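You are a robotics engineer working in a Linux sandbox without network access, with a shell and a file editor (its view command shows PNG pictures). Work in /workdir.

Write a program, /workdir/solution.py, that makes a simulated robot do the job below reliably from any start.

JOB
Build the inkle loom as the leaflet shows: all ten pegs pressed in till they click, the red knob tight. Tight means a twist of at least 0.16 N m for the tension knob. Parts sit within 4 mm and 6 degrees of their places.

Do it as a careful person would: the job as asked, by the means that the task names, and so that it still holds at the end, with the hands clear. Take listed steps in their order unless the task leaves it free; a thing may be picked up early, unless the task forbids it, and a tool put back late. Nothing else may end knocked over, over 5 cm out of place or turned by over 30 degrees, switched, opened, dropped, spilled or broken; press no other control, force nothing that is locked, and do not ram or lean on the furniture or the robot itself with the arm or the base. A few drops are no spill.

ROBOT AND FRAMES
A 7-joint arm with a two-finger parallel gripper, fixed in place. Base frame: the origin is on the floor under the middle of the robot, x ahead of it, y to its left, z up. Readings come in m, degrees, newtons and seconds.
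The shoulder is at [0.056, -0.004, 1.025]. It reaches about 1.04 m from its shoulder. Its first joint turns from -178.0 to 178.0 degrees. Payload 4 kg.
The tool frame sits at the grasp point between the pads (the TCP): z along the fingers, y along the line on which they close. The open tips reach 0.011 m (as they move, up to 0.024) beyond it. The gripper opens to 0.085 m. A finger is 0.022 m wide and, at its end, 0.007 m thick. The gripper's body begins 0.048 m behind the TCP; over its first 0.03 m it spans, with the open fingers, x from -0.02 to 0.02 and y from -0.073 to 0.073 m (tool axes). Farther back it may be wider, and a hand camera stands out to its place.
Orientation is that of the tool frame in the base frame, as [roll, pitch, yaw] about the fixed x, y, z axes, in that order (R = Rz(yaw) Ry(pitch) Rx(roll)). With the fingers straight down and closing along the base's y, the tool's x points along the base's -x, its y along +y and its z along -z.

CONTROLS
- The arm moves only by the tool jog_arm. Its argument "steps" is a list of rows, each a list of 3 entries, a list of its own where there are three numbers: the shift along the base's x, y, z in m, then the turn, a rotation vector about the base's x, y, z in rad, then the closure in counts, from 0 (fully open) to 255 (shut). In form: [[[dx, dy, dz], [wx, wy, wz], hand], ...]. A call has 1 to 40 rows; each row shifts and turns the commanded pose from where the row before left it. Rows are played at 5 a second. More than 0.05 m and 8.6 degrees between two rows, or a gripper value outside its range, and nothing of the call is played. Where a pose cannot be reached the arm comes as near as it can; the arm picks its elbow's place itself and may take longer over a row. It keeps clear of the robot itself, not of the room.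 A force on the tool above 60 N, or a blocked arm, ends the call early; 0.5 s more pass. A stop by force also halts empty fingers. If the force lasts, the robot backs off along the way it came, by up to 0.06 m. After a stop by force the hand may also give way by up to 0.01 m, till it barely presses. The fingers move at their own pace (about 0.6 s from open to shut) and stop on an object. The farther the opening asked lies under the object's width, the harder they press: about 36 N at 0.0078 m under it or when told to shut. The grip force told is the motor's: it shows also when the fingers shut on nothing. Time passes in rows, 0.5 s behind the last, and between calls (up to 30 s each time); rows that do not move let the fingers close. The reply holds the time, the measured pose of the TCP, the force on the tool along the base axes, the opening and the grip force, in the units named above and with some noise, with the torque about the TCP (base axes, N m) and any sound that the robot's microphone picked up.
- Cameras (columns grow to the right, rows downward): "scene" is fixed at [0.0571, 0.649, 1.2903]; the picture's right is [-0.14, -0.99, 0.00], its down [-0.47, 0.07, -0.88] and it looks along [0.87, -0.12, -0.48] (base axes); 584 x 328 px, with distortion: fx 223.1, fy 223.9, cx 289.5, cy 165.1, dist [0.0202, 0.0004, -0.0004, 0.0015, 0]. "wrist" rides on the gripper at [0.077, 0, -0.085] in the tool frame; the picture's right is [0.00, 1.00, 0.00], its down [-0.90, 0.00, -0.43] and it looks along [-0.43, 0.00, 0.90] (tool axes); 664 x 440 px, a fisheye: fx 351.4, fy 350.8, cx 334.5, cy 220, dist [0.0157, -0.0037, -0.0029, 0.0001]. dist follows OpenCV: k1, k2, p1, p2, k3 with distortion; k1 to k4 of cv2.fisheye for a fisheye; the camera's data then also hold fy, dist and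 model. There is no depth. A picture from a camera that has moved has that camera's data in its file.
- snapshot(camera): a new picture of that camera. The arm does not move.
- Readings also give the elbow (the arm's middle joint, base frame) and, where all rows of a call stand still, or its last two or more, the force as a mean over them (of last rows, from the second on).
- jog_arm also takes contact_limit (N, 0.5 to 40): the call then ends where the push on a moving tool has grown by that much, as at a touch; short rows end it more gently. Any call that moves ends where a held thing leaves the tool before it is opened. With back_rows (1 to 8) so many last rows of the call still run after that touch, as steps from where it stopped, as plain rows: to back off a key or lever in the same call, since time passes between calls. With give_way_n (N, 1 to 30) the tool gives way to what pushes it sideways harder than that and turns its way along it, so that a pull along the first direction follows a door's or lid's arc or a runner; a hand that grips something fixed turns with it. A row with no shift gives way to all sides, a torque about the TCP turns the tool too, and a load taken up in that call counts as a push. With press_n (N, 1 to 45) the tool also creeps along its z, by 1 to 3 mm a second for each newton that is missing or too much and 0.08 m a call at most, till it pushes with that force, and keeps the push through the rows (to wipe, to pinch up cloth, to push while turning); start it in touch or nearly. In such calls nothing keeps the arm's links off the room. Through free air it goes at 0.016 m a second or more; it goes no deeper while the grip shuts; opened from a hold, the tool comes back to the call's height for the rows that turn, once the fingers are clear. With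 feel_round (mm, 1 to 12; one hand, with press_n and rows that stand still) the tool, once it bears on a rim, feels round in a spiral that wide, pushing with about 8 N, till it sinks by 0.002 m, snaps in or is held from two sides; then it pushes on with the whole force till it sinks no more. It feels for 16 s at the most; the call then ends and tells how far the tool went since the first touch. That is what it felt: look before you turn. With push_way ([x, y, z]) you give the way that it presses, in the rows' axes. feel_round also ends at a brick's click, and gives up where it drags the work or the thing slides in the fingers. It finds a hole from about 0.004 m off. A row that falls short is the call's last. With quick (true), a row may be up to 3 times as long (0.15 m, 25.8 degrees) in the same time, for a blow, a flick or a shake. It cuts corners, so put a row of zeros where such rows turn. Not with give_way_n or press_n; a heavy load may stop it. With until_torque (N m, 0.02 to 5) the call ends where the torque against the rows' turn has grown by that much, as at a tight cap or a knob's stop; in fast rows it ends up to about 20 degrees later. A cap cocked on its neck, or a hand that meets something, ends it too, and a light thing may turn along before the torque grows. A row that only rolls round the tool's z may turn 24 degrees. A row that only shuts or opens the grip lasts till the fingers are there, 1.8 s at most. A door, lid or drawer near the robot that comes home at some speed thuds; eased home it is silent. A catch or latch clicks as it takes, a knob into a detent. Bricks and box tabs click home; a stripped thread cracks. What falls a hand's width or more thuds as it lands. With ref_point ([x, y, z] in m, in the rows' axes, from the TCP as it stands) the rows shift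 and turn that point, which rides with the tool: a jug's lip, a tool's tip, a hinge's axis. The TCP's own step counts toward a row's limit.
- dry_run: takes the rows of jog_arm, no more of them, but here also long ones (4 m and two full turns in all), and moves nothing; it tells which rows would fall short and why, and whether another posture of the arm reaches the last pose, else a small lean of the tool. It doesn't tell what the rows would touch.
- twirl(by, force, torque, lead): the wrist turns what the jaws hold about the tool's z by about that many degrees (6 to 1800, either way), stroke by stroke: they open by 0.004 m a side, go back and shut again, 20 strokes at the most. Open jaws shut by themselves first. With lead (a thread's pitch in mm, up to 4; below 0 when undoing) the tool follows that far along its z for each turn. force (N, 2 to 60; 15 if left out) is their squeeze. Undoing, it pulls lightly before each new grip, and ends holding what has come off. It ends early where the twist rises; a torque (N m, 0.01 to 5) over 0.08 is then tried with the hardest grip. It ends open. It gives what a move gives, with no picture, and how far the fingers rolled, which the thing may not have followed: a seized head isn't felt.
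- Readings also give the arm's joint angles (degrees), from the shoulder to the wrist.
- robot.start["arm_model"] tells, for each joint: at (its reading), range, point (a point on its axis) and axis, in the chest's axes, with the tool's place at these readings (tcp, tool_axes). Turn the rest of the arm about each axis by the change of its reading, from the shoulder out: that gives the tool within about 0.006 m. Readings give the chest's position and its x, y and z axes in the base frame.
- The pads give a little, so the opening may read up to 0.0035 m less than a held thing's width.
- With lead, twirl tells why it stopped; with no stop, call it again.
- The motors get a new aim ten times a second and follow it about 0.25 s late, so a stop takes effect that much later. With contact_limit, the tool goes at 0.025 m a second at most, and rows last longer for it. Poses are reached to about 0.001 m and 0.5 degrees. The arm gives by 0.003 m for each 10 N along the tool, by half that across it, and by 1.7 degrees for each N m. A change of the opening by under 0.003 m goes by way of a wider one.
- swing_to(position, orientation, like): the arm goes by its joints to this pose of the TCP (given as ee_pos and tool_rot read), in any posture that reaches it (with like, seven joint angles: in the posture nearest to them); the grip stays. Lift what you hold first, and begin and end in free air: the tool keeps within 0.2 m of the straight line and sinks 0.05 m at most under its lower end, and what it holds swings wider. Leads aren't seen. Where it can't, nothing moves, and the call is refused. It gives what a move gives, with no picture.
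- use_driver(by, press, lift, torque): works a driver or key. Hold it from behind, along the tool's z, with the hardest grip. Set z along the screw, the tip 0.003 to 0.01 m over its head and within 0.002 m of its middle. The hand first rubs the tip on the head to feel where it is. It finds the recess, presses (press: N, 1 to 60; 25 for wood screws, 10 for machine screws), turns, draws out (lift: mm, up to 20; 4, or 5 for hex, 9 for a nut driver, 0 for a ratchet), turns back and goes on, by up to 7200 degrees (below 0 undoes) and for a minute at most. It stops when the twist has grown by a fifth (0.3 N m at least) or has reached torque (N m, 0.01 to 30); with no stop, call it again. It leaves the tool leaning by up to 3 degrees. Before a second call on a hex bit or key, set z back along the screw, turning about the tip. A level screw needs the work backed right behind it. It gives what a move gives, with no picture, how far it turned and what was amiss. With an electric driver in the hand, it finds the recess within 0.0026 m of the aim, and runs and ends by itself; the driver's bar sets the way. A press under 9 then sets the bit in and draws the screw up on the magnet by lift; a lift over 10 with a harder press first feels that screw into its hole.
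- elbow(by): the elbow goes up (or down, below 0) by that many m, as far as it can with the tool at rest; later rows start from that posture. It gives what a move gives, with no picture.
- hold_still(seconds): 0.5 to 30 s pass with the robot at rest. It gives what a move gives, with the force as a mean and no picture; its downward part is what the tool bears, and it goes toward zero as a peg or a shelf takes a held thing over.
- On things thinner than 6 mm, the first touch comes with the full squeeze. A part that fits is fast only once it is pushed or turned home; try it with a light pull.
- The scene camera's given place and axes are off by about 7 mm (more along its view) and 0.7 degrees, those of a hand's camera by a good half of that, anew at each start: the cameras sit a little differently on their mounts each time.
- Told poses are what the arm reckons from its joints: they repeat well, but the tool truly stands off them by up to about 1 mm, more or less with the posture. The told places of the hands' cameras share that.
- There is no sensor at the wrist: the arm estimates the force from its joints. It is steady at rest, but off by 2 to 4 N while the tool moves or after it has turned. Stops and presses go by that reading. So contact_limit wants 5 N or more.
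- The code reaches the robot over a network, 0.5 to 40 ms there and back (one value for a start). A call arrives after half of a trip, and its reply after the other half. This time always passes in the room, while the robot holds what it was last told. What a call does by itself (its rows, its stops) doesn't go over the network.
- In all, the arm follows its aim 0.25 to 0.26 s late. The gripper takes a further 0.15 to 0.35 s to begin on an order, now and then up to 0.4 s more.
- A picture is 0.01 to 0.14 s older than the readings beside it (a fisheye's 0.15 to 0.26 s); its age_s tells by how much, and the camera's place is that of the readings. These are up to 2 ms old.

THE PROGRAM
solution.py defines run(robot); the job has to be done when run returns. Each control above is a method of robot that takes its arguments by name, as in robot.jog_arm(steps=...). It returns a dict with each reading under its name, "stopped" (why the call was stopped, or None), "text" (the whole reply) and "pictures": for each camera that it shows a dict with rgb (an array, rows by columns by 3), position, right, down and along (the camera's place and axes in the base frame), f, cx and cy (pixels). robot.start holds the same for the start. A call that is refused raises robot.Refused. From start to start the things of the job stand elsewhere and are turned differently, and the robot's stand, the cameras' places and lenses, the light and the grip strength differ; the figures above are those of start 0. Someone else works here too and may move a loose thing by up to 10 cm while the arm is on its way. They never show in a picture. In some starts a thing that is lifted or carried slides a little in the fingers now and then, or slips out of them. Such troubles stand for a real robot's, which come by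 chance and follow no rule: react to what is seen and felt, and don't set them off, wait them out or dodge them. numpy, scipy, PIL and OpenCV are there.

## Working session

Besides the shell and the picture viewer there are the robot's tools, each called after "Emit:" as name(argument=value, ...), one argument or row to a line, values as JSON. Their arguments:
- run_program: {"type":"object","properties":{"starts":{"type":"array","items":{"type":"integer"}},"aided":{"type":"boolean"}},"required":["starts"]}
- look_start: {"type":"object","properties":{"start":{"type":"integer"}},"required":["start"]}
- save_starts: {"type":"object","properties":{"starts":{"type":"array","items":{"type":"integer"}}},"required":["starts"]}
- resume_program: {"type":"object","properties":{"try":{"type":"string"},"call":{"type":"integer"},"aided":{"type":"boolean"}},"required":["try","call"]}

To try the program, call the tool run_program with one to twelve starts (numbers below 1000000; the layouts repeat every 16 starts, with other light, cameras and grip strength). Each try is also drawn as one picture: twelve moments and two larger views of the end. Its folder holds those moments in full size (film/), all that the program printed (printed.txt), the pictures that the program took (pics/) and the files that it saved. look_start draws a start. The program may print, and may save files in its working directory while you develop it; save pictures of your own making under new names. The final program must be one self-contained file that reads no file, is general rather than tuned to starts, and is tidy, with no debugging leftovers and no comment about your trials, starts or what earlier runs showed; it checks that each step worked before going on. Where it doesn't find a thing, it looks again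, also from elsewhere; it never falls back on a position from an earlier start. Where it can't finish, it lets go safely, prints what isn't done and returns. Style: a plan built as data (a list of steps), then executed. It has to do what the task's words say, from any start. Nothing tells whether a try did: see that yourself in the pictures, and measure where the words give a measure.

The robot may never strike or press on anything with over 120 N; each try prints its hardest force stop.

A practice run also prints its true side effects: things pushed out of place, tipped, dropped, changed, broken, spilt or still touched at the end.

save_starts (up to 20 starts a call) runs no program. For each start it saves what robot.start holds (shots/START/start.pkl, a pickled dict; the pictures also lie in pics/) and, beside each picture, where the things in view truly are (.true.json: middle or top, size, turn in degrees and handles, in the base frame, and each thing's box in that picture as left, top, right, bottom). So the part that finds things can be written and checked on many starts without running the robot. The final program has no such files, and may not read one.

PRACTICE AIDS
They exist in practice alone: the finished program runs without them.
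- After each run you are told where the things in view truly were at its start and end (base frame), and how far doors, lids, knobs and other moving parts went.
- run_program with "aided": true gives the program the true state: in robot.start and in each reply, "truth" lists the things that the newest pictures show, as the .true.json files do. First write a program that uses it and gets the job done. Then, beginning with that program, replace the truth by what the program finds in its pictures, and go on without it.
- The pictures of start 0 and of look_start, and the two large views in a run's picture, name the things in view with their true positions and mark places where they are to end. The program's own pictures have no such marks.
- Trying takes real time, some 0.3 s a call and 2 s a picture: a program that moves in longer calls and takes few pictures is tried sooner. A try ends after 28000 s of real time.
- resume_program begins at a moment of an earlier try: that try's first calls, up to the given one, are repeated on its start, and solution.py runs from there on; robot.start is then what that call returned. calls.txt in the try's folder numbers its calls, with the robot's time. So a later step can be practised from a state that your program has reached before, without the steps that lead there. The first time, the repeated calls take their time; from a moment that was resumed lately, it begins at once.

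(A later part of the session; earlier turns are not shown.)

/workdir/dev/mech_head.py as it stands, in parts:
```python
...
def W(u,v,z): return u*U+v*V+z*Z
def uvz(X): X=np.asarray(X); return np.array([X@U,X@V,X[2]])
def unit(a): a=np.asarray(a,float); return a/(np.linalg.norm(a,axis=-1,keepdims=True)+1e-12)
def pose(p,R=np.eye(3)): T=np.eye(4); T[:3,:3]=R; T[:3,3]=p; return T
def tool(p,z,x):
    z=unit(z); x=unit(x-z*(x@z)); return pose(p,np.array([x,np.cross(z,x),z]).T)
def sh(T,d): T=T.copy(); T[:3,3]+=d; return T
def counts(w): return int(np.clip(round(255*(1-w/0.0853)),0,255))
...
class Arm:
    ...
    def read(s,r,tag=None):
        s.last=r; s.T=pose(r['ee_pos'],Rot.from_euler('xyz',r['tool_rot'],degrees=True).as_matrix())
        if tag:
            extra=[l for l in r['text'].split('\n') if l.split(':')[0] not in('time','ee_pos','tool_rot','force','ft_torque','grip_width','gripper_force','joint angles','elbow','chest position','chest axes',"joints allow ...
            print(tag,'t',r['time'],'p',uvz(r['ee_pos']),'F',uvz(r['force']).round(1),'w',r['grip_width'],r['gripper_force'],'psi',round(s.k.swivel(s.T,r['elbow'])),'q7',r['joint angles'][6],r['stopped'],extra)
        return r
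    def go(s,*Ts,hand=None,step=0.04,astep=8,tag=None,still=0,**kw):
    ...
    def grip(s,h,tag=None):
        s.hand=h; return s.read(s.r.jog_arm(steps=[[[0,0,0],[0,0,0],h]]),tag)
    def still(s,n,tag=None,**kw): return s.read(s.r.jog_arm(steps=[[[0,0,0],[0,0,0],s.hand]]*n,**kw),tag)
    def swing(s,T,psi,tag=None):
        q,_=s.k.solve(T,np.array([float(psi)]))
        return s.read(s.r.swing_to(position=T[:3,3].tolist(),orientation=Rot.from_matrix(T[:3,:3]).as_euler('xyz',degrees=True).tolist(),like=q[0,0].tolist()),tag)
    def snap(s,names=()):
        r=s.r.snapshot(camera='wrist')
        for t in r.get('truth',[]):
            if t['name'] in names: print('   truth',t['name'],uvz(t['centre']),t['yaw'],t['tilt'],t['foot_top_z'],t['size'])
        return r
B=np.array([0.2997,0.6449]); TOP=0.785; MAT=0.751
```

View /workdir/tmp/a.png

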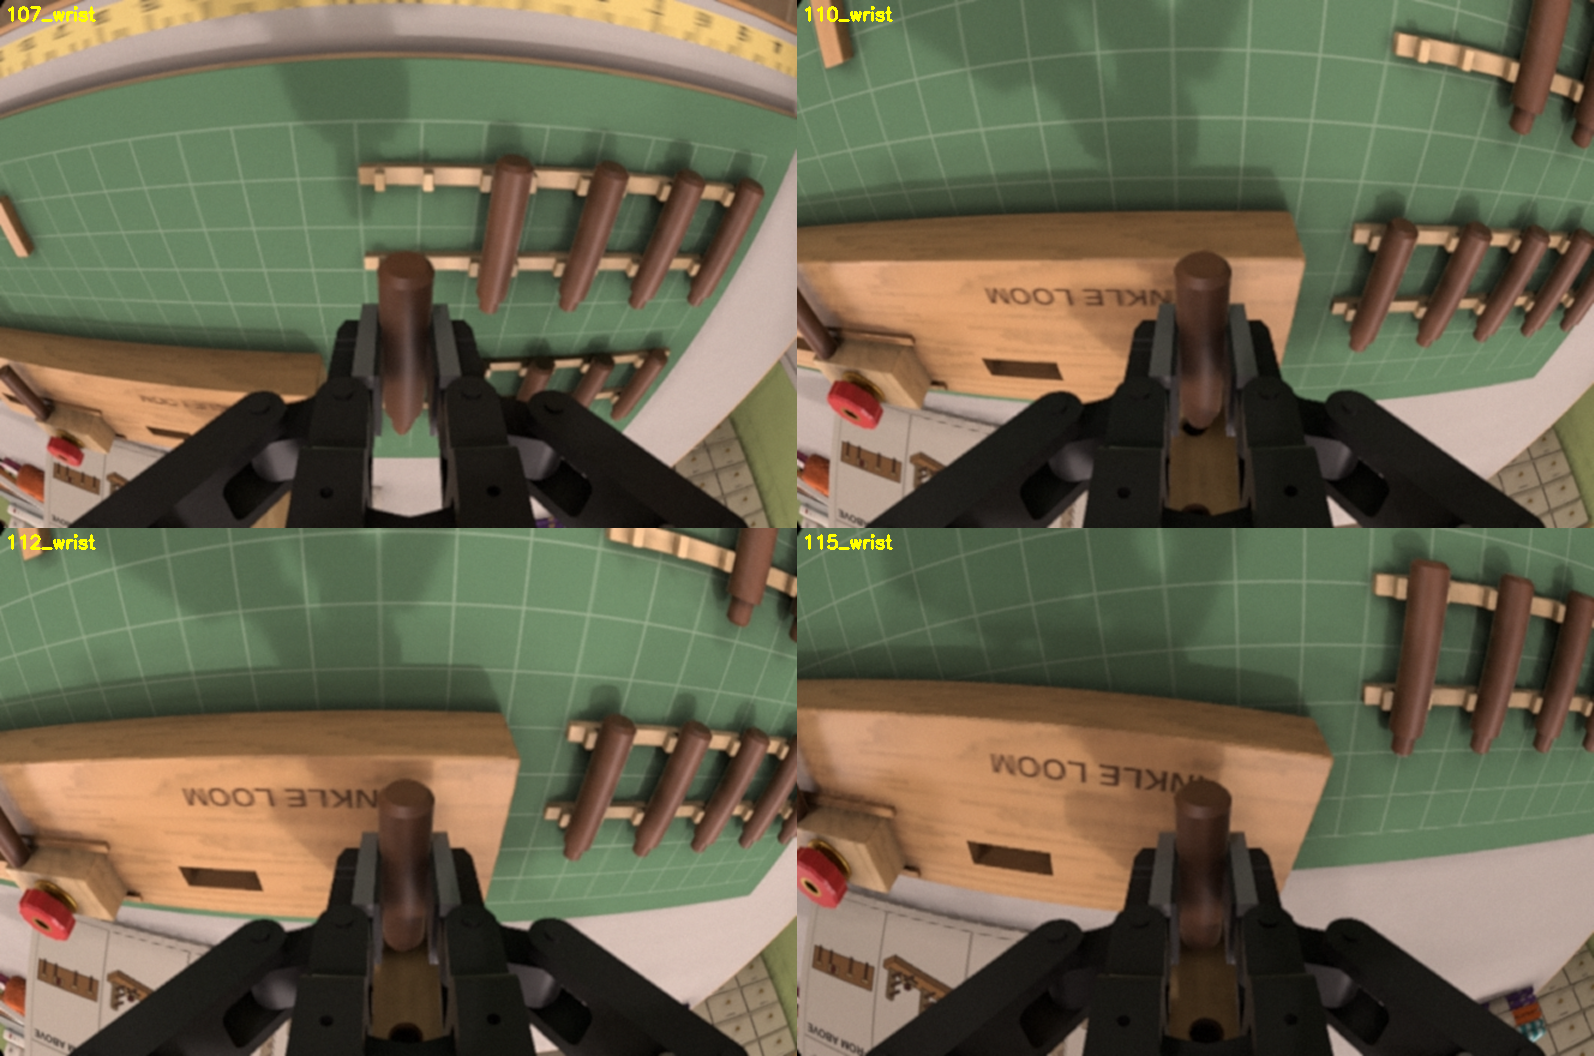

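```bash
cd /workdir && cat >> dev/mech_head.py <<'EOF'
def brief(A,tag,names,z=None):
    r=A.last; f=uvz(r.get('mean force',r['force'])).round(1)
    tr=[(t['name'][:5],(uvz(t['centre'])*1000).round(1).tolist(),t['yaw'],t['tilt']) for t in r.get('truth',[]) if t['name'] in names or (z and t['name']=='warp peg' and abs(t['centre'][2]-z)<0.012)]
    print(tag,(uvz(r['ee_pos'])*1000).round(1),f,r.get('heard',''),'STOP' if r['stopped'] else '',tr)
EOF
cat dev/mech_head.py > solution.py && cat >> solution.py <<'EOF'
np.set_printoptions(precision=1)
def peg(A,k,mu,zz,off,name,first=False):
    t=np.radians(15); zt=V*np.sin(t)-Z*np.cos(t)
    c=W(B[0]-0.222-0.042*k,B[1]-0.140,0.763)
    tip=c+V*0.0405
    G=tool(c-V*0.007-zt*0.016,zt,-V)
    if first: A.swing(sh(G,Z*0.2),50)
    A.go(sh(G,Z*0.08),hand=counts(0.026))
    A.go(sh(G,Z*0.02),G,step=0.02); r=A.grip(255); hold=A.T[:3,3]-tip
    if r['grip_width']>0.017: return
    A.go(sh(G,Z*0.06),step=0.02)
    H=W(B[0]+mu+off,B[1]+0.020-0.0075,0.759+zz)
    P=pose(H+hold,G[:3,:3])
    A.go(sh(P,-V*0.1),sh(P,-V*0.03)); A.go(sh(P,-V*0.004),step=0.01); A.go(sh(P,-V*0.002)); print(uvz(P[:3,3])*1000); A.snap()
    for i in range(22):
        A.read(A.r.jog_arm(steps=[[(V*0.001).tolist(),[0,0,0],255]]+[[[0,0,0],[0,0,0],255]]*2))
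        brief(A,i,[name],H[2])
        if 'heard' in A.last: break
    A.snap()
    A.go(sh(A.T,-V*0.003)); brief(A,'ease',[name],H[2])
    A.grip(counts(0.03)); A.go(sh(A.T,-V*0.04+Z*0.05)); A.snap(); brief(A,'end',[name,'tension knob'],H[2])
def run(robot):
    A=Arm(robot)
    A.still(5,press_n=15,feel_round=3,push_way=[0,0,-1])
    A.grip(counts(0.06))
    A.go(sh(A.T,-A.T[:3,2]*0.1)); r=A.snap(['short post','loom base'])
    peg(A,0,-0.135,0.056,0.001,'short post',True)
    peg(A,1,-0.135,0.096,0.001,'short post')
EOF
```

```text
(no output)
```

Emit:
resume_program(
  try="runs/007_start13",
  call=75,
  aided=true,
)

```text
start 13: the program ran to its end; ended at 399 s after 74 calls; force stops 0; side effects: none; picture: runs/010_start13/film.png
truly, at the start (base frame, m): short post middle [0.754, -0.009, 0.758], turned -45.0 degrees; tall post middle [0.899, -0.069, 0.758], turned -45.0 degrees; medium post middle [0.82, -0.046, 0.758], turned -45.0 degrees; tension block middle [0.418, 0.193, 0.762], turned 27.0 degrees; brass washer middle [0.569, 0.131, 0.76], turned -45.0 degrees; warp peg middle [0.294, 0.421, 0.763], turned -45.0 degrees; warp peg middle [0.323, 0.392, 0.763], turned -45.0 degrees; warp peg middle [0.353, 0.362, 0.763], turned -45.0 degrees; warp peg middle [0.383, 0.332, 0.763], turned -45.0 degrees; warp peg middle [0.412, 0.302, 0.763], turned -45.0 degrees; warp peg middle [0.386, 0.513, 0.763], turned -45.0 degrees; warp peg middle [0.415, 0.483, 0.763], turned -45.0 degrees; warp peg middle [0.445, 0.454, 0.763], turned -45.0 degrees; warp peg middle [0.475, 0.424, 0.763], turned -45.0 degrees; warp peg middle [0.504, 0.394, 0.763], turned -45.0 degrees; tension knob middle [0.714, 0.055, 0.759], turned 28.0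 degrees
truly, at the end (base frame, m): short post middle [0.591, 0.358, 0.816], turned -46.0 degrees; tall post middle [0.9, -0.069, 0.758], turned -45.0 degrees; medium post middle [0.82, -0.046, 0.758], turned -45.0 degrees; tension block middle [0.695, 0.207, 0.796], turned -46.0 degrees; brass washer middle [0.716, 0.229, 0.808], turned -46.0 degrees; warp peg middle [0.294, 0.421, 0.763], turned -45.0 degrees; warp peg middle [0.324, 0.392, 0.763], turned -45.0 degrees; warp peg middle [0.353, 0.362, 0.763], turned -45.0 degrees; warp peg middle [0.561, 0.328, 0.853], turned -45.0 degrees; warp peg middle [0.563, 0.33, 0.813], turned -46.0 degrees; warp peg middle [0.386, 0.513, 0.763], turned -45.0 degrees; warp peg middle [0.415, 0.484, 0.763], turned -45.0 degrees; warp peg middle [0.445, 0.454, 0.763], turned -45.0 degrees; warp peg middle [0.475, 0.424, 0.763], turned -45.0 degrees; warp peg middle [0.505, 0.395, 0.763], turned -45.0 degrees; tension knob middle [0.717, 0.228, 0.817], turned -78.0 degrees
('short', [164.8, 669.6, 816.0], -46.0, 91), ('warp ', [165.5, 622.3, 856.0], -45.0, 90)]
6 [165.7 611.4 870.2] [1.6 2.1 0.6]   [('short', [165.5, 670.3, 816.0], -46.0, 90), ('warp ', [166.2, 623.0, 856.0], -45.0, 90)]
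7 [165.7 612.1 870.7] [1.9 2.5 1.4]   [('short', [164.8, 671.0, 816.0], -46.0, 90), ('warp ', [165.5, 623.7, 856.0], -45.0, 90)]
8 [166.1 613.4 870.5] [1.8 2.1 1.6]   [('short', [165.5, 671.8, 816.0], -46.0, 89), ('warp ', [166.2, 624.4, 856.0], -45.0, 90)]
9 [165.  614.3 870.4] [2.6 2.5 0.5]   [('short', [166.2, 672.5, 818.0], -46.0, 88), ('warp ', [164.8, 625.8, 856.0], -45.0, 90)]
10 [165.3 614.9 870.5] [1.2 2.3 1.1]   [('short', [165.5, 671.8, 817.0], -46.0, 88), ('warp ', [165.5, 626.5, 856.0], -45.0, 90)]
11 [165.4 615.8 870.2] [1.3 2.1 2.2]   [('short', [165.5, 671.8, 817.0], -46.0, 88), ('warp ', [164.8, 627.2, 856.0], -45.0, 90)]
12 [165.5 616.5 870.3] [1.  0.9 1. ]   [('short', [165.5, 671.8, 817.0], -46.0, 88), ('warp ', [165.5, 627.9, 856.0], -45.0, 90)]
13 [165.9 617.4 870.3] [ 0.8 -0.1  0.6]   [('short', [166.2, 672.5, 817.0], -46.0, 88), ('warp ', [166.2, 628.6, 856.0], -45.0, 90)]
14 [165.7 618.8 870.2] [ 0.7 -0.2  0.6]   [('short', [166.2, 672.5, 817.0], -46.0, 88), ('warp ', [166.2, 630.0, 856.0], -45.0, 90)]
15 [165.7 619.3 870.1] [-0.  -0.4  0.3]   [('short', [166.2, 672.5, 817.0], -46.0, 88), ('warp ', [165.5, 630.7, 856.0], -45.0, 90)]
16 [165.6 620.4 870. ] [ 1.1 -1.4  1. ]   [('short', [165.5, 673.2, 817.0], -46.0, 88), ('warp ', [166.2, 631.4, 856.0], -45.0, 90)]
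17 [165.7 621.  869.9] [ 1.4 -1.6  1.4]   [('short', [165.5, 673.2, 817.0], -46.0, 88), ('warp ', [165.5, 632.2, 856.0], -45.0, 90)]
18 [165.5 621.2 870.4] [ 3.6 -2.   1.4]   [('short', [165.5, 673.2, 817.0], -46.0, 87), ('warp ', [166.2, 632.9, 856.0], -45.0, 90)]
19 [165.7 622.6 870.4] [ 3.6 -1.9  0.6]   [('short', [165.5, 674.6, 817.0], -46.0, 87), ('warp ', [165.5, 633.6, 856.0], -45.0, 90)]
20 [165.7 623.7 870.5] [ 2.6 -0.6  0.8]   [('short', [165.5, 674.6, 817.0], -46.0, 86), ('warp ', [165.5, 635.0, 856.0], -45.0, 90)]
21 [166.  624.6 870.6] [2.3 0.4 1.2]   [('short', [165.5, 674.6, 817.0], -46.0, 86), ('warp ', [166.2, 635.7, 856.0], -45.0, 90)]
ease [165.7 621.8 870.3] [ 2.1 -1.1 -0.5]   [('short', [165.5, 673.2, 817.0], -46.0, 87), ('warp ', [165.5, 633.6, 856.0], -45.0, 90)]
end [165.7 583.3 920.1] [1.1 1.8 0.1]   [('short', [164.8, 671.0, 816.0], -46.0, 90), ('warp ', [164.8, 628.6, 853.0], -45.0, 93), ('tensi', [345.8, 668.2, 817.0], -78.0, 0)]
```

```bash
cat /workdir/runs/010*/printed.txt | cut -c1-200 | head -24
```

```text
   truth short post [0.2 0.7 0.8] -45.0 90 [0.759, 0.873] [0.04, 0.114, 0.015]
[165.6 605.8 830.8]
0 [165.8 605.4 831.2] [2.1 3.2 0.9]   [('short', [165.5, 666.1, 816.0], -45.0, 90), ('warp ', [165.5, 616.6, 816.0], -45.0, 90)]
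1 [166.2 606.3 831.3] [1.8 3.1 0.8]   [('short', [165.5, 666.1, 816.0], -45.0, 90), ('warp ', [165.5, 618.0, 816.0], -45.0, 90)]
2 [165.7 607.5 831. ] [2.4 3.1 0.5]   [('short', [164.8, 666.8, 816.0], -45.0, 89), ('warp ', [165.5, 619.4, 816.0], -45.0, 90)]
3 [165.7 608.5 831. ] [1.8 3.3 0.6]   [('short', [164.8, 666.8, 816.0], -45.0, 89), ('warp ', [166.2, 620.1, 816.0], -45.0, 90)]
4 [165.8 609.5 831.1] [1.4 1.3 1.4]   [('short', [165.5, 667.5, 816.0], -45.0, 89), ('warp ', [165.5, 620.8, 816.0], -45.0, 90)]
5 [165.9 610.1 831.2] [0.8 0.8 0.8]   [('short', [165.5, 667.5, 816.0], -45.0, 88), ('warp ', [166.2, 621.5, 816.0], -45.0, 90)]
6 [166.  610.7 831.2] [0.9 0.1 0.8]   [('short', [165.5, 667.5, 816.0], -45.0, 88), ('warp ', [165.5, 622.3, 816.0], -45.0, 90)]
7 [166.  611.9 831.1] [ 2.1 -0.2  0.6]   [('short', [165.5, 667.5, 816.0], -45.0, 88), ('warp ', [165.5, 623.7, 816.0], -45.0, 90)]
8 [166.  612.6 831.1] [ 3.  -1.4  0.2]   [('short', [165.5, 667.5, 816.0], -45.0, 88), ('warp ', [166.2, 624.4, 816.0], -45.0, 90)]
9 [165.6 613.3 831.1] [ 3.7 -2.4  1. ]   [('short', [165.5, 667.5, 816.0], -45.0, 88), ('warp ', [165.5, 625.1, 816.0], -45.0, 90)]
10 [165.7 613.7 831.1] [ 2.7 -2.5  1.8]   [('short', [165.5, 667.5, 816.0], -45.0, 88), ('warp ', [165.5, 625.1, 816.0], -45.0, 90)]
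11 [165.5 614.  831.1] [ 3.  -2.6  1.7]   [('short', [165.5, 667.5, 816.0], -45.0, 88), ('warp ', [165.5, 625.1, 816.0], -45.0, 89)]
12 [165.6 615.3 831.3] [ 2.8 -3.1  1.4]   [('short', [164.8, 668.2, 816.0], -45.0, 88), ('warp ', [165.5, 626.5, 816.0], -45.0, 89)]
13 [165.6 616.6 831.1] [ 2.5 -4.1  1.6]   [('short', [165.5, 668.9, 816.0], -45.0, 88), ('warp ', [165.5, 627.9, 816.0], -45.0, 89)]
14 [165.7 617.7 831.1] [ 1.6 -3.1  1.5]   [('short', [165.5, 670.3, 816.0], -46.0, 88), ('warp ', [165.5, 629.3, 816.0], -45.0, 89)]
15 [165.6 617.9 831.1] [ 2.1 -3.3  1.5]   [('short', [165.5, 670.3, 816.0], -46.0, 88), ('warp ', [165.5, 629.3, 816.0], -45.0, 89)]
16 [165.7 619.  831.1] [ 0.9 -2.8  1.3]   [('short', [165.5, 671.8, 816.0], -46.0, 88), ('warp ', [165.5, 630.7, 816.0], -45.0, 89)]
17 [165.5 620.2 831. ] [ 0.6 -3.   1.7]   [('short', [164.8, 672.5, 816.0], -46.0, 88), ('warp ', [165.5, 632.2, 816.0], -45.0, 89)]
18 [165.7 621.4 831.3] [-0.5 -2.6  1.7]   [('short', [164.8, 672.5, 816.0], -46.0, 88), ('warp ', [165.5, 633.6, 815.0], -45.0, 90)]
19 [165.5 622.5 831. ] [ 0.8 -2.4  2.6]   [('short', [164.8, 672.5, 816.0], -46.0, 88), ('warp ', [165.5, 633.6, 815.0], -45.0, 90)]
20 [165.7 623.5 831. ] [ 0.9 -2.6  0.6] snap  [('short', [164.8, 672.5, 816.0], -46.0, 88), ('warp ', [165.5, 635.0, 815.0], -45.0, 90)]
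ease [165.  622.7 830.9] [ 3.   2.8 -1.3]   [('short', [164.8, 671.0, 816.0], -46.0, 89), ('warp ', [164.8, 634.3, 815.0], -45.0, 90)]
```

```bash
cd /workdir && cat > dev/mech_post.py <<'EOF'
def rz(a): return Rot.from_rotvec(Z*np.radians(a)).as_matrix()
def about(T,point,rv):
    R=Rot.from_rotvec(rv).as_matrix(); return pose(point+R@(T[:3,3]-point),R@T[:3,:3])
def post(A,name,c,L,mu,su):
    Pn=pose(np.array(c)-V*L/2,np.array([U,V,Z]).T)
    if name=='tall post': G=tool(Pn[:3,3]+V*0.04+Z*0.0185,unit(-Z+V*0.6),V)
    else: G=tool(np.array(c)-V*0.02+Z*0.0165,unit(-Z+V*0.25),V)
    A.swing(sh(G,Z*0.1-V*0.05-U*0.05),0)
    A.go(sh(G,Z*0.06),hand=counts(0.06)); A.go(sh(G,Z*0.03),G,step=0.02); A.grip(255,'grip')
    hold=np.linalg.inv(Pn)@A.T
    A.go(sh(G,Z*0.07),step=0.02)
    S=pose(W(B[0]+su,B[1]-0.06,0.7585),np.array([-U,-V,Z]).T)
    mid=pose(W(B[0]+0.16,B[1]-0.13,0.85),rz(90)@np.array([U,V,Z]).T)
    A.go(mid@hold,sh(S,Z*0.07)@hold,tag='turn'); A.go(sh(S,Z*0.01)@hold,step=0.02); A.go(sh(S,-Z*0.001)@hold,step=0.003)
    A.grip(counts(0.06)); A.go(sh(A.T,Z*0.06)); r=A.snap([name])
    t=[t for t in r['truth'] if t['name']==name][0]; a=np.radians(t['yaw']); ey=np.array([-np.sin(a),np.cos(a),0])
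    S=pose(np.array(t['centre'])*[1,1,0]+Z*0.7585-ey*L/2,np.array([np.cross(ey,Z),ey,Z]).T)
    hold=tool(np.array([0,min(L-0.03,0.105),-0.0075+0.0015])+np.array([0,1,1])*0.022/2**.5+np.array([0,-1,1])*0.011/2**.5,np.array([0,-1,-1.]),np.array([0,-1,1.]))
    G=S@hold
    A.swing(sh(G,Z*0.1),0,'swing'); A.go(sh(G,Z*0.03),G,step=0.02); A.grip(255,'grip'); hold=np.linalg.inv(S)@A.T
    A.go(sh(G,Z*0.16),step=0.03)
    M=pose(W(B[0]+mu,B[1]+0.0207,TOP),np.array([U,Z,-V]).T)
    up=sh(M,Z*0.06-V*0.05)@hold
    half=tool(up[:3,3]+Z*0.03,G[:3,2],U)
    A.go(half,up,tag='roll')
    A.go(sh(M,Z*0.04)@hold,sh(M,Z*0.004)@hold,step=0.02,tag='near'); A.snap([name])
    A.still(5,'feel',press_n=12,feel_round=3,push_way=[0,0,-1])
    A.grip(counts(0.06)); A.go(sh(A.T,-A.T[:3,2]*0.1)); A.snap([name,'loom base'])
def truth(A,name): return [t for t in A.last['truth'] if t['name']==name][0]
def fetch(A,k,name,zz,first=False,row=0):
    t=np.radians(15); zt=V*np.sin(t)-Z*np.cos(t)
    c=W(B[0]-0.222-0.042*k,B[1]-0.140+0.13*row,0.763)
    tip=c+V*0.0405
    G=tool(c-V*0.007-zt*0.016,zt,-V)
    A.snap(); p=truth(A,name)
    if first: A.swing(sh(G,Z*0.2),50)
    A.go(sh(G,Z*0.08),hand=counts(0.026))
    A.go(sh(G,Z*0.02),G,step=0.02); r=A.grip(255); hold=pose(-tip)@A.T
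    assert r['grip_width']<0.017
    A.go(sh(G,Z*0.06),step=0.02)
    Rp=rz(p['yaw']+45); n=Rp@V
    H=np.array(p['centre'])*[1,1,0]-n*0.0075+Z*(0.759+zz)
    P=pose(H,Rp)@hold
    A.go(sh(P,-n*0.11),sh(P,-n*0.02)); A.go(sh(P,-n*0.004),step=0.01); A.go(sh(P,-n*0.002)); A.snap()
    return P,H,n
EOF
cat dev/mech_head.py dev/mech_post.py > solution.py && cat >> solution.py <<'EOF'
np.set_printoptions(precision=1)
def run(robot):
    A=Arm(robot)
    name='tall post'
    post(A,name,[0.899,-0.069,0.7585],0.234,-0.049,0.085)
    P,H,n=fetch(A,0,name,0.136,True)
    A.still(2); brief(A,'rest',[name],H[2])
    for i in range(8):
        A.read(A.r.jog_arm(steps=[[(n*0.0012).tolist(),[0,0,0],255]]+[[[0,0,0],[0,0,0],255]]*2)); brief(A,i,[name],H[2])
    ref=(H-A.T[:3,3]); ref-=n*(ref@n)
    for i in range(10):
        w=n*np.radians(7)
        rows=[[(n*0.0002).tolist(),(w*s).tolist(),255] for s in (1,1,-1,-1,-1,-1,1,1)]+[[[0,0,0],[0,0,0],255]]*2
        A.read(A.r.jog_arm(steps=rows,ref_point=ref.tolist())); brief(A,'tw%d'%i,[name],H[2])
        if 'heard' in A.last: break
    A.snap()
EOF
```

```text
(no output)
```

Emit:
run_program(
  starts=[13],
  aided=true,
)

```text
start 13: the program ran to its end; ended at 92 s after 49 calls; force stops 0; side effects: loom peg is still touched; picture: runs/011_start13/film.png
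truly, at the start (base frame, m): short post middle [0.754, -0.009, 0.758], turned -45.0 degrees; tall post middle [0.899, -0.069, 0.758], turned -45.0 degrees; medium post middle [0.82, -0.046, 0.758], turned -45.0 degrees; tension block middle [0.418, 0.193, 0.762], turned 27.0 degrees; brass washer middle [0.569, 0.131, 0.76], turned -45.0 degrees; warp peg middle [0.294, 0.421, 0.763], turned -45.0 degrees; warp peg middle [0.323, 0.392, 0.763], turned -45.0 degrees; warp peg middle [0.353, 0.362, 0.763], turned -45.0 degrees; warp peg middle [0.383, 0.332, 0.763], turned -45.0 degrees; warp peg middle [0.412, 0.302, 0.763], turned -45.0 degrees; warp peg middle [0.386, 0.513, 0.763], turned -45.0 degrees; warp peg middle [0.415, 0.483, 0.763], turned -45.0 degrees; warp peg middle [0.445, 0.454, 0.763], turned -45.0 degrees; warp peg middle [0.475, 0.424, 0.763], turned -45.0 degrees; warp peg middle [0.504, 0.394, 0.763], turned -45.0 degrees; tension knob middle [0.714, 0.055, 0.759], turned 28.0 degrees
truly, at the end (base frame, m): short post middle [0.755, -0.009, 0.758], turned -45.0 degrees; tall post middle [0.649, 0.297, 0.876], turned -45.0 degrees; medium post middle [0.82, -0.046, 0.758], turned -45.0 degrees; tension block middle [0.418, 0.193, 0.762], turned 27.0 degrees; brass washer middle [0.569, 0.131, 0.76], turned -44.0 degrees; warp peg middle [0.294, 0.421, 0.763], turned -45.0 degrees; warp peg middle [0.323, 0.392, 0.763], turned -45.0 degrees; warp peg middle [0.353, 0.362, 0.763], turned -45.0 degrees; warp peg middle [0.383, 0.332, 0.763], turned -45.0 degrees; warp peg middle [0.623, 0.271, 0.895], turned -45.0 degrees; warp peg middle [0.386, 0.513, 0.763], turned -45.0 degrees; warp peg middle [0.415, 0.484, 0.763], turned -45.0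 degrees; warp peg middle [0.445, 0.454, 0.763], turned -45.0 degrees; warp peg middle [0.475, 0.424, 0.763], turned -45.0 degrees; warp peg middle [0.504, 0.394, 0.763], turned -45.0 degrees; tension knob middle [0.714, 0.055, 0.759], turned 28.0 degrees
or is held from two sides; the commanded pose is now the measured one ['mean force: [-1.67, -1.57, 5.85]', 'the tool went since the first touch: [0.0009, -0.0006, -0.013]', 'stopped in row 5: it sank and bears again, or is held from two sides; the commanded pose is now the measured one']
   truth tall post [0.2 0.7 0.9] -45.0 90 [0.759, 0.993] [0.04, 0.234, 0.015]
rest [249.5 604.2 911.4] [-1.3 -2.  -0.1]   [('tall ', [249.6, 665.4, 876.0], -45.0, 90), ('warp ', [249.6, 615.9, 896.0], -45.0, 90)]
0 [249.8 605.3 911.3] [-0.7 -2.2  0.7]   [('tall ', [249.6, 665.4, 876.0], -45.0, 90), ('warp ', [249.6, 617.3, 896.0], -45.0, 90)]
1 [248.9 606.6 911.3] [ 1.2 -0.9  1.4]   [('tall ', [250.3, 666.1, 876.0], -45.0, 90), ('warp ', [248.9, 618.0, 896.0], -45.0, 90)]
2 [249.2 608.  911.3] [ 0.3 -1.8  0.4]   [('tall ', [248.9, 667.5, 876.0], -45.0, 89), ('warp ', [248.9, 619.4, 896.0], -45.0, 90)]
3 [249.  609.1 911.3] [-0.4 -0.6 -0.3]   [('tall ', [251.0, 668.2, 877.0], -45.0, 88), ('warp ', [249.6, 620.1, 896.0], -45.0, 90)]
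4 [249.2 609.7 911.3] [-1.3 -2.5 -0.8]   [('tall ', [251.0, 668.2, 877.0], -45.0, 88), ('warp ', [248.9, 620.8, 896.0], -45.0, 90)]
5 [249.3 610.4 911.3] [-0.1 -4.3  0. ]   [('tall ', [251.7, 668.9, 877.0], -45.0, 88), ('warp ', [249.6, 621.5, 896.0], -45.0, 90)]
6 [248.8 612.  911.5] [-0.1 -4.2  0.4]   [('tall ', [251.7, 670.3, 877.0], -45.0, 87), ('warp ', [248.9, 623.7, 896.0], -45.0, 90)]
7 [249.1 613.1 911.7] [ 0.4 -4.4 -0.2]   [('tall ', [251.0, 671.0, 877.0], -45.0, 87), ('warp ', [248.9, 625.1, 896.0], -45.0, 90)]
tw0 [249.  614.2 910.9] [-1.4 -2.  -0.5]   [('tall ', [248.9, 667.5, 876.0], -45.0, 88), ('warp ', [248.9, 625.1, 895.0], -45.0, 90)]
tw1 [248.8 615.2 910.8] [ 0.1 -1.9 -0.8]   [('tall ', [249.6, 668.2, 876.0], -45.0, 88), ('warp ', [248.9, 626.5, 895.0], -45.0, 90)]
tw2 [249.1 616.7 910.8] [ 0.  -3.4 -1. ]   [('tall ', [248.9, 668.9, 876.0], -45.0, 88), ('warp ', [248.9, 627.9, 895.0], -45.0, 90)]
tw3 [249.2 617.6 910.8] [-1.  -2.7 -1.3]   [('tall ', [248.9, 668.9, 876.0], -45.0, 88), ('warp ', [249.6, 628.6, 895.0], -45.0, 90)]
tw4 [249.  618.6 910.8] [ 1.5 -3.9 -1.7]   [('tall ', [248.9, 670.3, 876.0], -45.0, 88), ('warp ', [248.9, 629.3, 895.0], -45.0, 90)]
tw5 [249.  620.1 910.7] [ 0.1 -3.4 -1.9]   [('tall ', [248.9, 668.9, 876.0], -45.0, 88), ('warp ', [248.9, 630.7, 895.0], -45.0, 90)]
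tw6 [249.3 621.1 910.6] [ 0.4 -2.7 -0.6] snap  [('tall ', [248.9, 668.9, 876.0], -45.0, 88), ('warp ', [248.9, 632.2, 895.0], -45.0, 90)]
```

```bash
cat /workdir/runs/011*/printed.txt | cut -c1-200 | head -18; tail -n 32 /workdir/runs/011*/calls.txt | tr '\n' ';'
```

```text
grip t 8.6 p [0.7 0.5 0.8] F [ 1.2 -1.8 -1. ] w 0.04 40.5 psi -4 q7 75.1 None ['mean force: [-1.0, -1.7, -0.37]']
turn t 13.7 p [0.4 0.5 0.9] F [ 0.6 -1.6  0.3] w 0.04 40.4 psi -38 q7 136.5 None ['out of reach, approached as far as the arm can: row 14 (row 14: joint 6 at its end (1 is at the shoulder); short by 0
SHORT time: 13.7
ee_pos: [0.6601, 0.0713, 0.8664]
tool_rot: [-179.9, -30.9, 141.9]
force: [-0.7, -1.5, 0.3]
ft_torque: [-0.11, -0.36, 0.22]
grip_width: 0.04
gripper_force: 40.4
joint angles: [-3.2, 79.5, -23.8, 6.4, 2.8, 118.5, 136.5]
elbow: [0.4719, -0.029, 1.1041]
out of reach, approached as far as the arm can: row 14 (row 14: joint 6 at its end (1 is at the shoulder); short by 0.004 m and 8.0 degrees)
joints allow a turn about the tool's z of: [310.0, -40.0]
chest position: [0.0001, 0.0, 1.0249]
chest axes: [[1.0, 0.0, 0.0], [0.0, 1.0, 0.0], [0.0, 0.0, 1.0]]
SHORT time: 14.4
ee_pos: [0.6579, 0.0721, 0.8651]
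tool_rot: [179.7, -30.6, 144.1]
18 43.4 s snapshot;19 47.0 s jog_arm;20 48.4 s jog_arm;21 49.5 s jog_arm;22 49.5 s snapshot;23 49.5 s snapshot;24 56.3 s swing_to;25 57.4 s jog_arm;26 58.9 s jog_arm;27 60.0 s jog_arm;28 61.1 s jog_arm;29 63.2 s jog_arm;30 64.1 s jog_arm;31 64.8 s jog_arm;32 64.8 s snapshot;33 65.8 s jog_arm;34 66.9 s jog_arm;35 68.0 s jog_arm;36 69.1 s jog_arm;37 70.2 s jog_arm;38 71.3 s jog_arm;39 72.4 s jog_arm;40 73.5 s jog_arm;41 74.7 s jog_arm;42 77.2 s jog_arm;43 79.7 s jog_arm;44 82.2 s jog_arm;45 84.7 s jog_arm;46 87.2 s jog_arm;47 89.7 s jog_arm;48 92.2 s jog_arm;49 92.2 s snapshot;
```

```bash
cd /workdir; ls; ls dev dev/tmp | head -100; ls runs; cat dev/geo.py; cat dev/mech_head.py
```

```text
dev
pics
runs
shots
solution.py
start0
tmp
dev:
explore_head.py
geo.py
kin_test.py
mech_head.py
mech_post.py
mont.py
002_start1
003_start1
004_start1
005_start1
006_start13
007_start13
008_start13
009_start13
010_start13
011_start13
import numpy as np, cv2, json, pickle
from scipy.spatial.transform import Rotation as Rot

def load_pic(path):
    d=json.load(open(path.replace('.png','.json')))
    d={k:(np.array(v,float) if isinstance(v,list) else v) for k,v in d.items()}
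    d['rgb']=cv2.imread(path)[:,:,::-1].copy()
    return d

def axes(p):
    M=np.array([p['right'],p['down'],p['along']],float)
    U,_,Vt=np.linalg.svd(M)
    return U@Vt

def project(p,X):
    X=np.asarray(X,float)
    c=(X-p['position'])@axes(p).T
    k=p['dist']
    if p['model']=='fisheye':
        r=np.hypot(c[...,0],c[...,1])+1e-12
        th=np.arctan2(r,c[...,2]); t2=th*th
        d=th*(1+t2*(k[0]+t2*(k[1]+t2*(k[2]+t2*k[3]))))
        x=c[...,0]*d/r; y=c[...,1]*d/r
    else:
        a=c[...,0]/c[...,2]; b=c[...,1]/c[...,2]; r2=a*a+b*b
        g=1+r2*(k[0]+r2*(k[1]+r2*k[4]))
        x=a*g+2*k[2]*a*b+k[3]*(r2+2*a*a); y=b*g+k[2]*(r2+2*b*b)+2*k[3]*a*b
    return np.stack([p['f']*x+p['cx'],p['fy']*y+p['cy']],-1)

def ray(p,uv):
    uv=np.asarray(uv,float)
    x=(uv[...,0]-p['cx'])/p['f']; y=(uv[...,1]-p['cy'])/p['fy']; k=p['dist']
    if p['model']=='fisheye':
        d=np.hypot(x,y)+1e-12; th=d.copy()
        for _ in range(8):
            t2=th*th; th=d/(1+t2*(k[0]+t2*(k[1]+t2*(k[2]+t2*k[3]))))
        c=np.stack([np.sin(th)*x/d,np.sin(th)*y/d,np.cos(th)],-1)
    else:
        a,b=x.copy(),y.copy()
        for _ in range(10):
            r2=a*a+b*b; g=1+r2*(k[0]+r2*(k[1]+r2*k[4]))
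            a=(x-2*k[2]*a*b-k[3]*(r2+2*a*a))/g; b=(y-k[2]*(r2+2*b*b)-2*k[3]*a*b)/g
        c=np.stack([a,b,np.ones_like(a)],-1); c/=np.linalg.norm(c,axis=-1,keepdims=True)
    return c@axes(p)

def on_z(p,uv,z):
    r=ray(p,uv); t=(z-p['position'][2])/r[...,2]
    return p['position']+r*t[...,None]

def ortho(p,o,ex,ey,w,h,res):
    i,j=np.meshgrid(np.arange(w),np.arange(h))
    X=np.asarray(o)+i[...,None]*res*np.asarray(ex)+j[...,None]*res*np.asarray(ey)
    uv=project(p,X).astype(np.float32)
    return cv2.remap(p['rgb'],uv[...,0],uv[...,1],cv2.INTER_CUBIC)

def triang(ps,uvs):
    A=np.zeros((3,3));b=np.zeros(3)
    for p,uv in zip(ps,uvs):
        r=ray(p,uv);M=np.eye(3)-np.outer(r,r);A+=M;b+=M@p['position']
    return np.linalg.solve(A,b)
U=np.array([1,-1,0])/2**.5; V=np.array([1,1,0])/2**.5; Z=np.array([0,0,1.])
def uvz(X):
    X=np.asarray(X); return np.stack([X@U,X@V,X[...,2]],-1)
def save(name,rgb): cv2.imwrite(name,np.ascontiguousarray(rgb[:,:,::-1]))
def W(u,v,z): return u*U+v*V+z*Z
def top(p,u0,u1,v0,v1,z,res=0.0002,grid=0.01):
    im=ortho(p,W(u0,v1,z),U,-V,int(round((u1-u0)/res)),int(round((v1-v0)/res)),res).copy()
    if grid:
        for k in range(int(np.ceil(u0/grid)),int(u1/grid)+1):
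            x=int(round((k*grid-u0)/res)); cv2.line(im,(x,0),(x,8),(255,255,0),1)
            if k%2==0: cv2.putText(im,'%d'%round(k*grid*1000),(x-12,22),0,0.4,(255,255,0),1)
        for k in range(int(np.ceil(v0/grid)),int(v1/grid)+1):
            y=int(round((v1-k*grid)/res)); cv2.line(im,(0,y),(8,y),(255,255,0),1)
            if k%2==0: cv2.putText(im,'%d'%round(k*grid*1000),(10,y+4),0,0.4,(255,255,0),1)
    return im
def grid(rows):
    out=[]
    for r in rows:
        h=max(i.shape[0] for i in r)
        out.append(np.hstack([cv2.copyMakeBorder(np.ascontiguousarray(i),0,h-i.shape[0],0,2,cv2.BORDER_CONSTANT) for i in r]))
    w=max(i.shape[1] for i in out)
    return np.vstack([cv2.copyMakeBorder(i,0,2,0,w-i.shape[1],cv2.BORDER_CONSTANT) for i in out])
def zoom(p,x,y,w=160,h=110,k=3.5):
    M=np.array([[k,0,k*(w/2-x)],[0,k,k*(h/2-y)]],float)
    return cv2.warpAffine(p['rgb'],M,(int(w*k),int(h*k)),flags=cv2.INTER_CUBIC)
import numpy as np, cv2, pickle
from scipy.spatial.transform import Rotation as Rot
np.set_printoptions(precision=4,suppress=True,linewidth=160)
U=np.array([1,-1,0])/2**.5; V=np.array([1,1,0])/2**.5; Z=np.array([0,0,1.])
def W(u,v,z): return u*U+v*V+z*Z
def uvz(X): X=np.asarray(X); return np.array([X@U,X@V,X[2]])
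def unit(a): a=np.asarray(a,float); return a/(np.linalg.norm(a,axis=-1,keepdims=True)+1e-12)
def pose(p,R=np.eye(3)): T=np.eye(4); T[:3,:3]=R; T[:3,3]=p; return T
def tool(p,z,x):
    z=unit(z); x=unit(x-z*(x@z)); return pose(p,np.array([x,np.cross(z,x),z]).T)
def sh(T,d): T=T.copy(); T[:3,3]+=d; return T
def counts(w): return int(np.clip(round(255*(1-w/0.0853)),0,255))
class Kin:
    def __init__(s,start):
        m=start['arm_model']; pts=np.array(m['point'])+start['chest position']
        s.S=np.array([pts[0,0],pts[0,1],pts[1,2]])
        s.L1=np.linalg.norm(pts[3]-s.S); s.L2=np.linalg.norm(pts[5]-pts[3]); s.L3=np.linalg.norm(np.array(m['tcp'])+start['chest position']-pts[5])
        s.lim=np.array(m['range'],float)
    def solve(s,T,psi):
        T=np.asarray(T).reshape(-1,1,4,4); psi=np.radians(psi)[None,:,None]
        R=T[...,:3,:3]; d=T[...,:3,3]-s.L3*R[...,2]-s.S
        D=np.linalg.norm(d,axis=-1,keepdims=True); n=d/D
        Dc=np.clip(D,0.15,s.L1+s.L2-1e-5)
        a=(s.L1**2-s.L2**2+Dc**2)/(2*Dc); h=np.sqrt(s.L1**2-a*a)
        side=unit(np.cross(Z,n)); up=np.cross(n,side)
        E=a*n+h*(np.cos(psi)*up+np.sin(psi)*side)
        e1=E/s.L1; e2=unit(Dc*n-E); y=unit(np.cross(e1,e2))
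        q1=np.arctan2(e1[...,1],e1[...,0]); q2=np.arccos(e1[...,2])
        y1=np.stack([-np.sin(q1),np.cos(q1),0*q1],-1); x1=np.cross(y1,e1)
        q3=np.arctan2((y*x1).sum(-1),(y*y1).sum(-1)); q4=np.arccos((e1*e2).sum(-1))
        M=np.stack([np.cross(y,e2),y,e2],-2)@(R*[-1,-1,1])
        q5=-np.arctan2(M[...,1,2],M[...,0,2]); q6=np.arccos(np.clip(M[...,2,2],-1,1)); q7=-np.arctan2(M[...,2,1],-M[...,2,0])
        return np.degrees(np.stack([q1,q2,q3,q4,q5,q6,q7],-1)),E+s.S
    def swivel(s,T,elbow):
        n=unit(T[:3,3]-s.L3*T[:3,2]-s.S); side=unit(np.cross(Z,n)); e=np.asarray(elbow)-s.S
        return np.degrees(np.arctan2(e@side,e@np.cross(n,side)))
class Arm:
    def __init__(s,robot):
        s.r=robot; s.hand=0; s.read(robot.start)
        if s.last['gripper_force']>10: s.hand=255
        s.k=Kin(robot.start if 'arm_model' in robot.start else pickle.load(open('/workdir/shots/13/start.pkl','rb')))
    def read(s,r,tag=None):
        s.last=r; s.T=pose(r['ee_pos'],Rot.from_euler('xyz',r['tool_rot'],degrees=True).as_matrix())
        if tag:
            extra=[l for l in r['text'].split('\n') if l.split(':')[0] not in('time','ee_pos','tool_rot','force','ft_torque','grip_width','gripper_force','joint angles','elbow','chest position','chest axes',"joints allow a turn about the tool's z of")]
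            print(tag,'t',r['time'],'p',uvz(r['ee_pos']),'F',uvz(r['force']).round(1),'w',r['grip_width'],r['gripper_force'],'psi',round(s.k.swivel(s.T,r['elbow'])),'q7',r['joint angles'][6],r['stopped'],extra)
        return r
    def go(s,*Ts,hand=None,step=0.04,astep=8,tag=None,still=0,**kw):
        if hand is not None: s.hand=hand
        rows=[]; A=s.T
        for T in Ts:
            d=T[:3,3]-A[:3,3]; w=Rot.from_matrix(T[:3,:3]@A[:3,:3].T).as_rotvec()
            n=int(max(1,np.ceil(np.linalg.norm(d)/step),np.ceil(np.degrees(np.linalg.norm(w))/astep)))
            rows+=[[(d/n).tolist(),(w/n).tolist(),s.hand]]*n; A=T
        rows+=[[[0,0,0],[0,0,0],s.hand]]*still
        for i in range(0,len(rows),40):
            r=s.read(s.r.jog_arm(steps=rows[i:i+40],**kw),tag)
            if r['stopped']: break
        if 'out of reach' in r['text']: print('SHORT',r['text'])
        return r
    def grip(s,h,tag=None):
        s.hand=h; return s.read(s.r.jog_arm(steps=[[[0,0,0],[0,0,0],h]]),tag)
    def still(s,n,tag=None,**kw): return s.read(s.r.jog_arm(steps=[[[0,0,0],[0,0,0],s.hand]]*n,**kw),tag)
    def swing(s,T,psi,tag=None):
        q,_=s.k.solve(T,np.array([float(psi)]))
        return s.read(s.r.swing_to(position=T[:3,3].tolist(),orientation=Rot.from_matrix(T[:3,:3]).as_euler('xyz',degrees=True).tolist(),like=q[0,0].tolist()),tag)
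    def snap(s,names=()):
        r=s.r.snapshot(camera='wrist')
        for t in r.get('truth',[]):
            if t['name'] in names: print('   truth',t['name'],uvz(t['centre']),t['yaw'],t['tilt'],t['foot_top_z'],t['size'])
        return r
B=np.array([0.2997,0.6449]); TOP=0.785; MAT=0.751
def brief(A,tag,names,z=None):
    r=A.last; f=uvz(r.get('mean force',r['force'])).round(1)
    tr=[(t['name'][:5],(uvz(t['centre'])*1000).round(1).tolist(),t['yaw'],t['tilt']) for t in r.get('truth',[]) if t['name'] in names or (z and t['name']=='warp peg' and abs(t['centre'][2]-z)<0.012)]
    print(tag,(uvz(r['ee_pos'])*1000).round(1),f,r.get('heard',''),'STOP' if r['stopped'] else '',tr)ls: cannot access 'dev/tmp': No such file or directory
```

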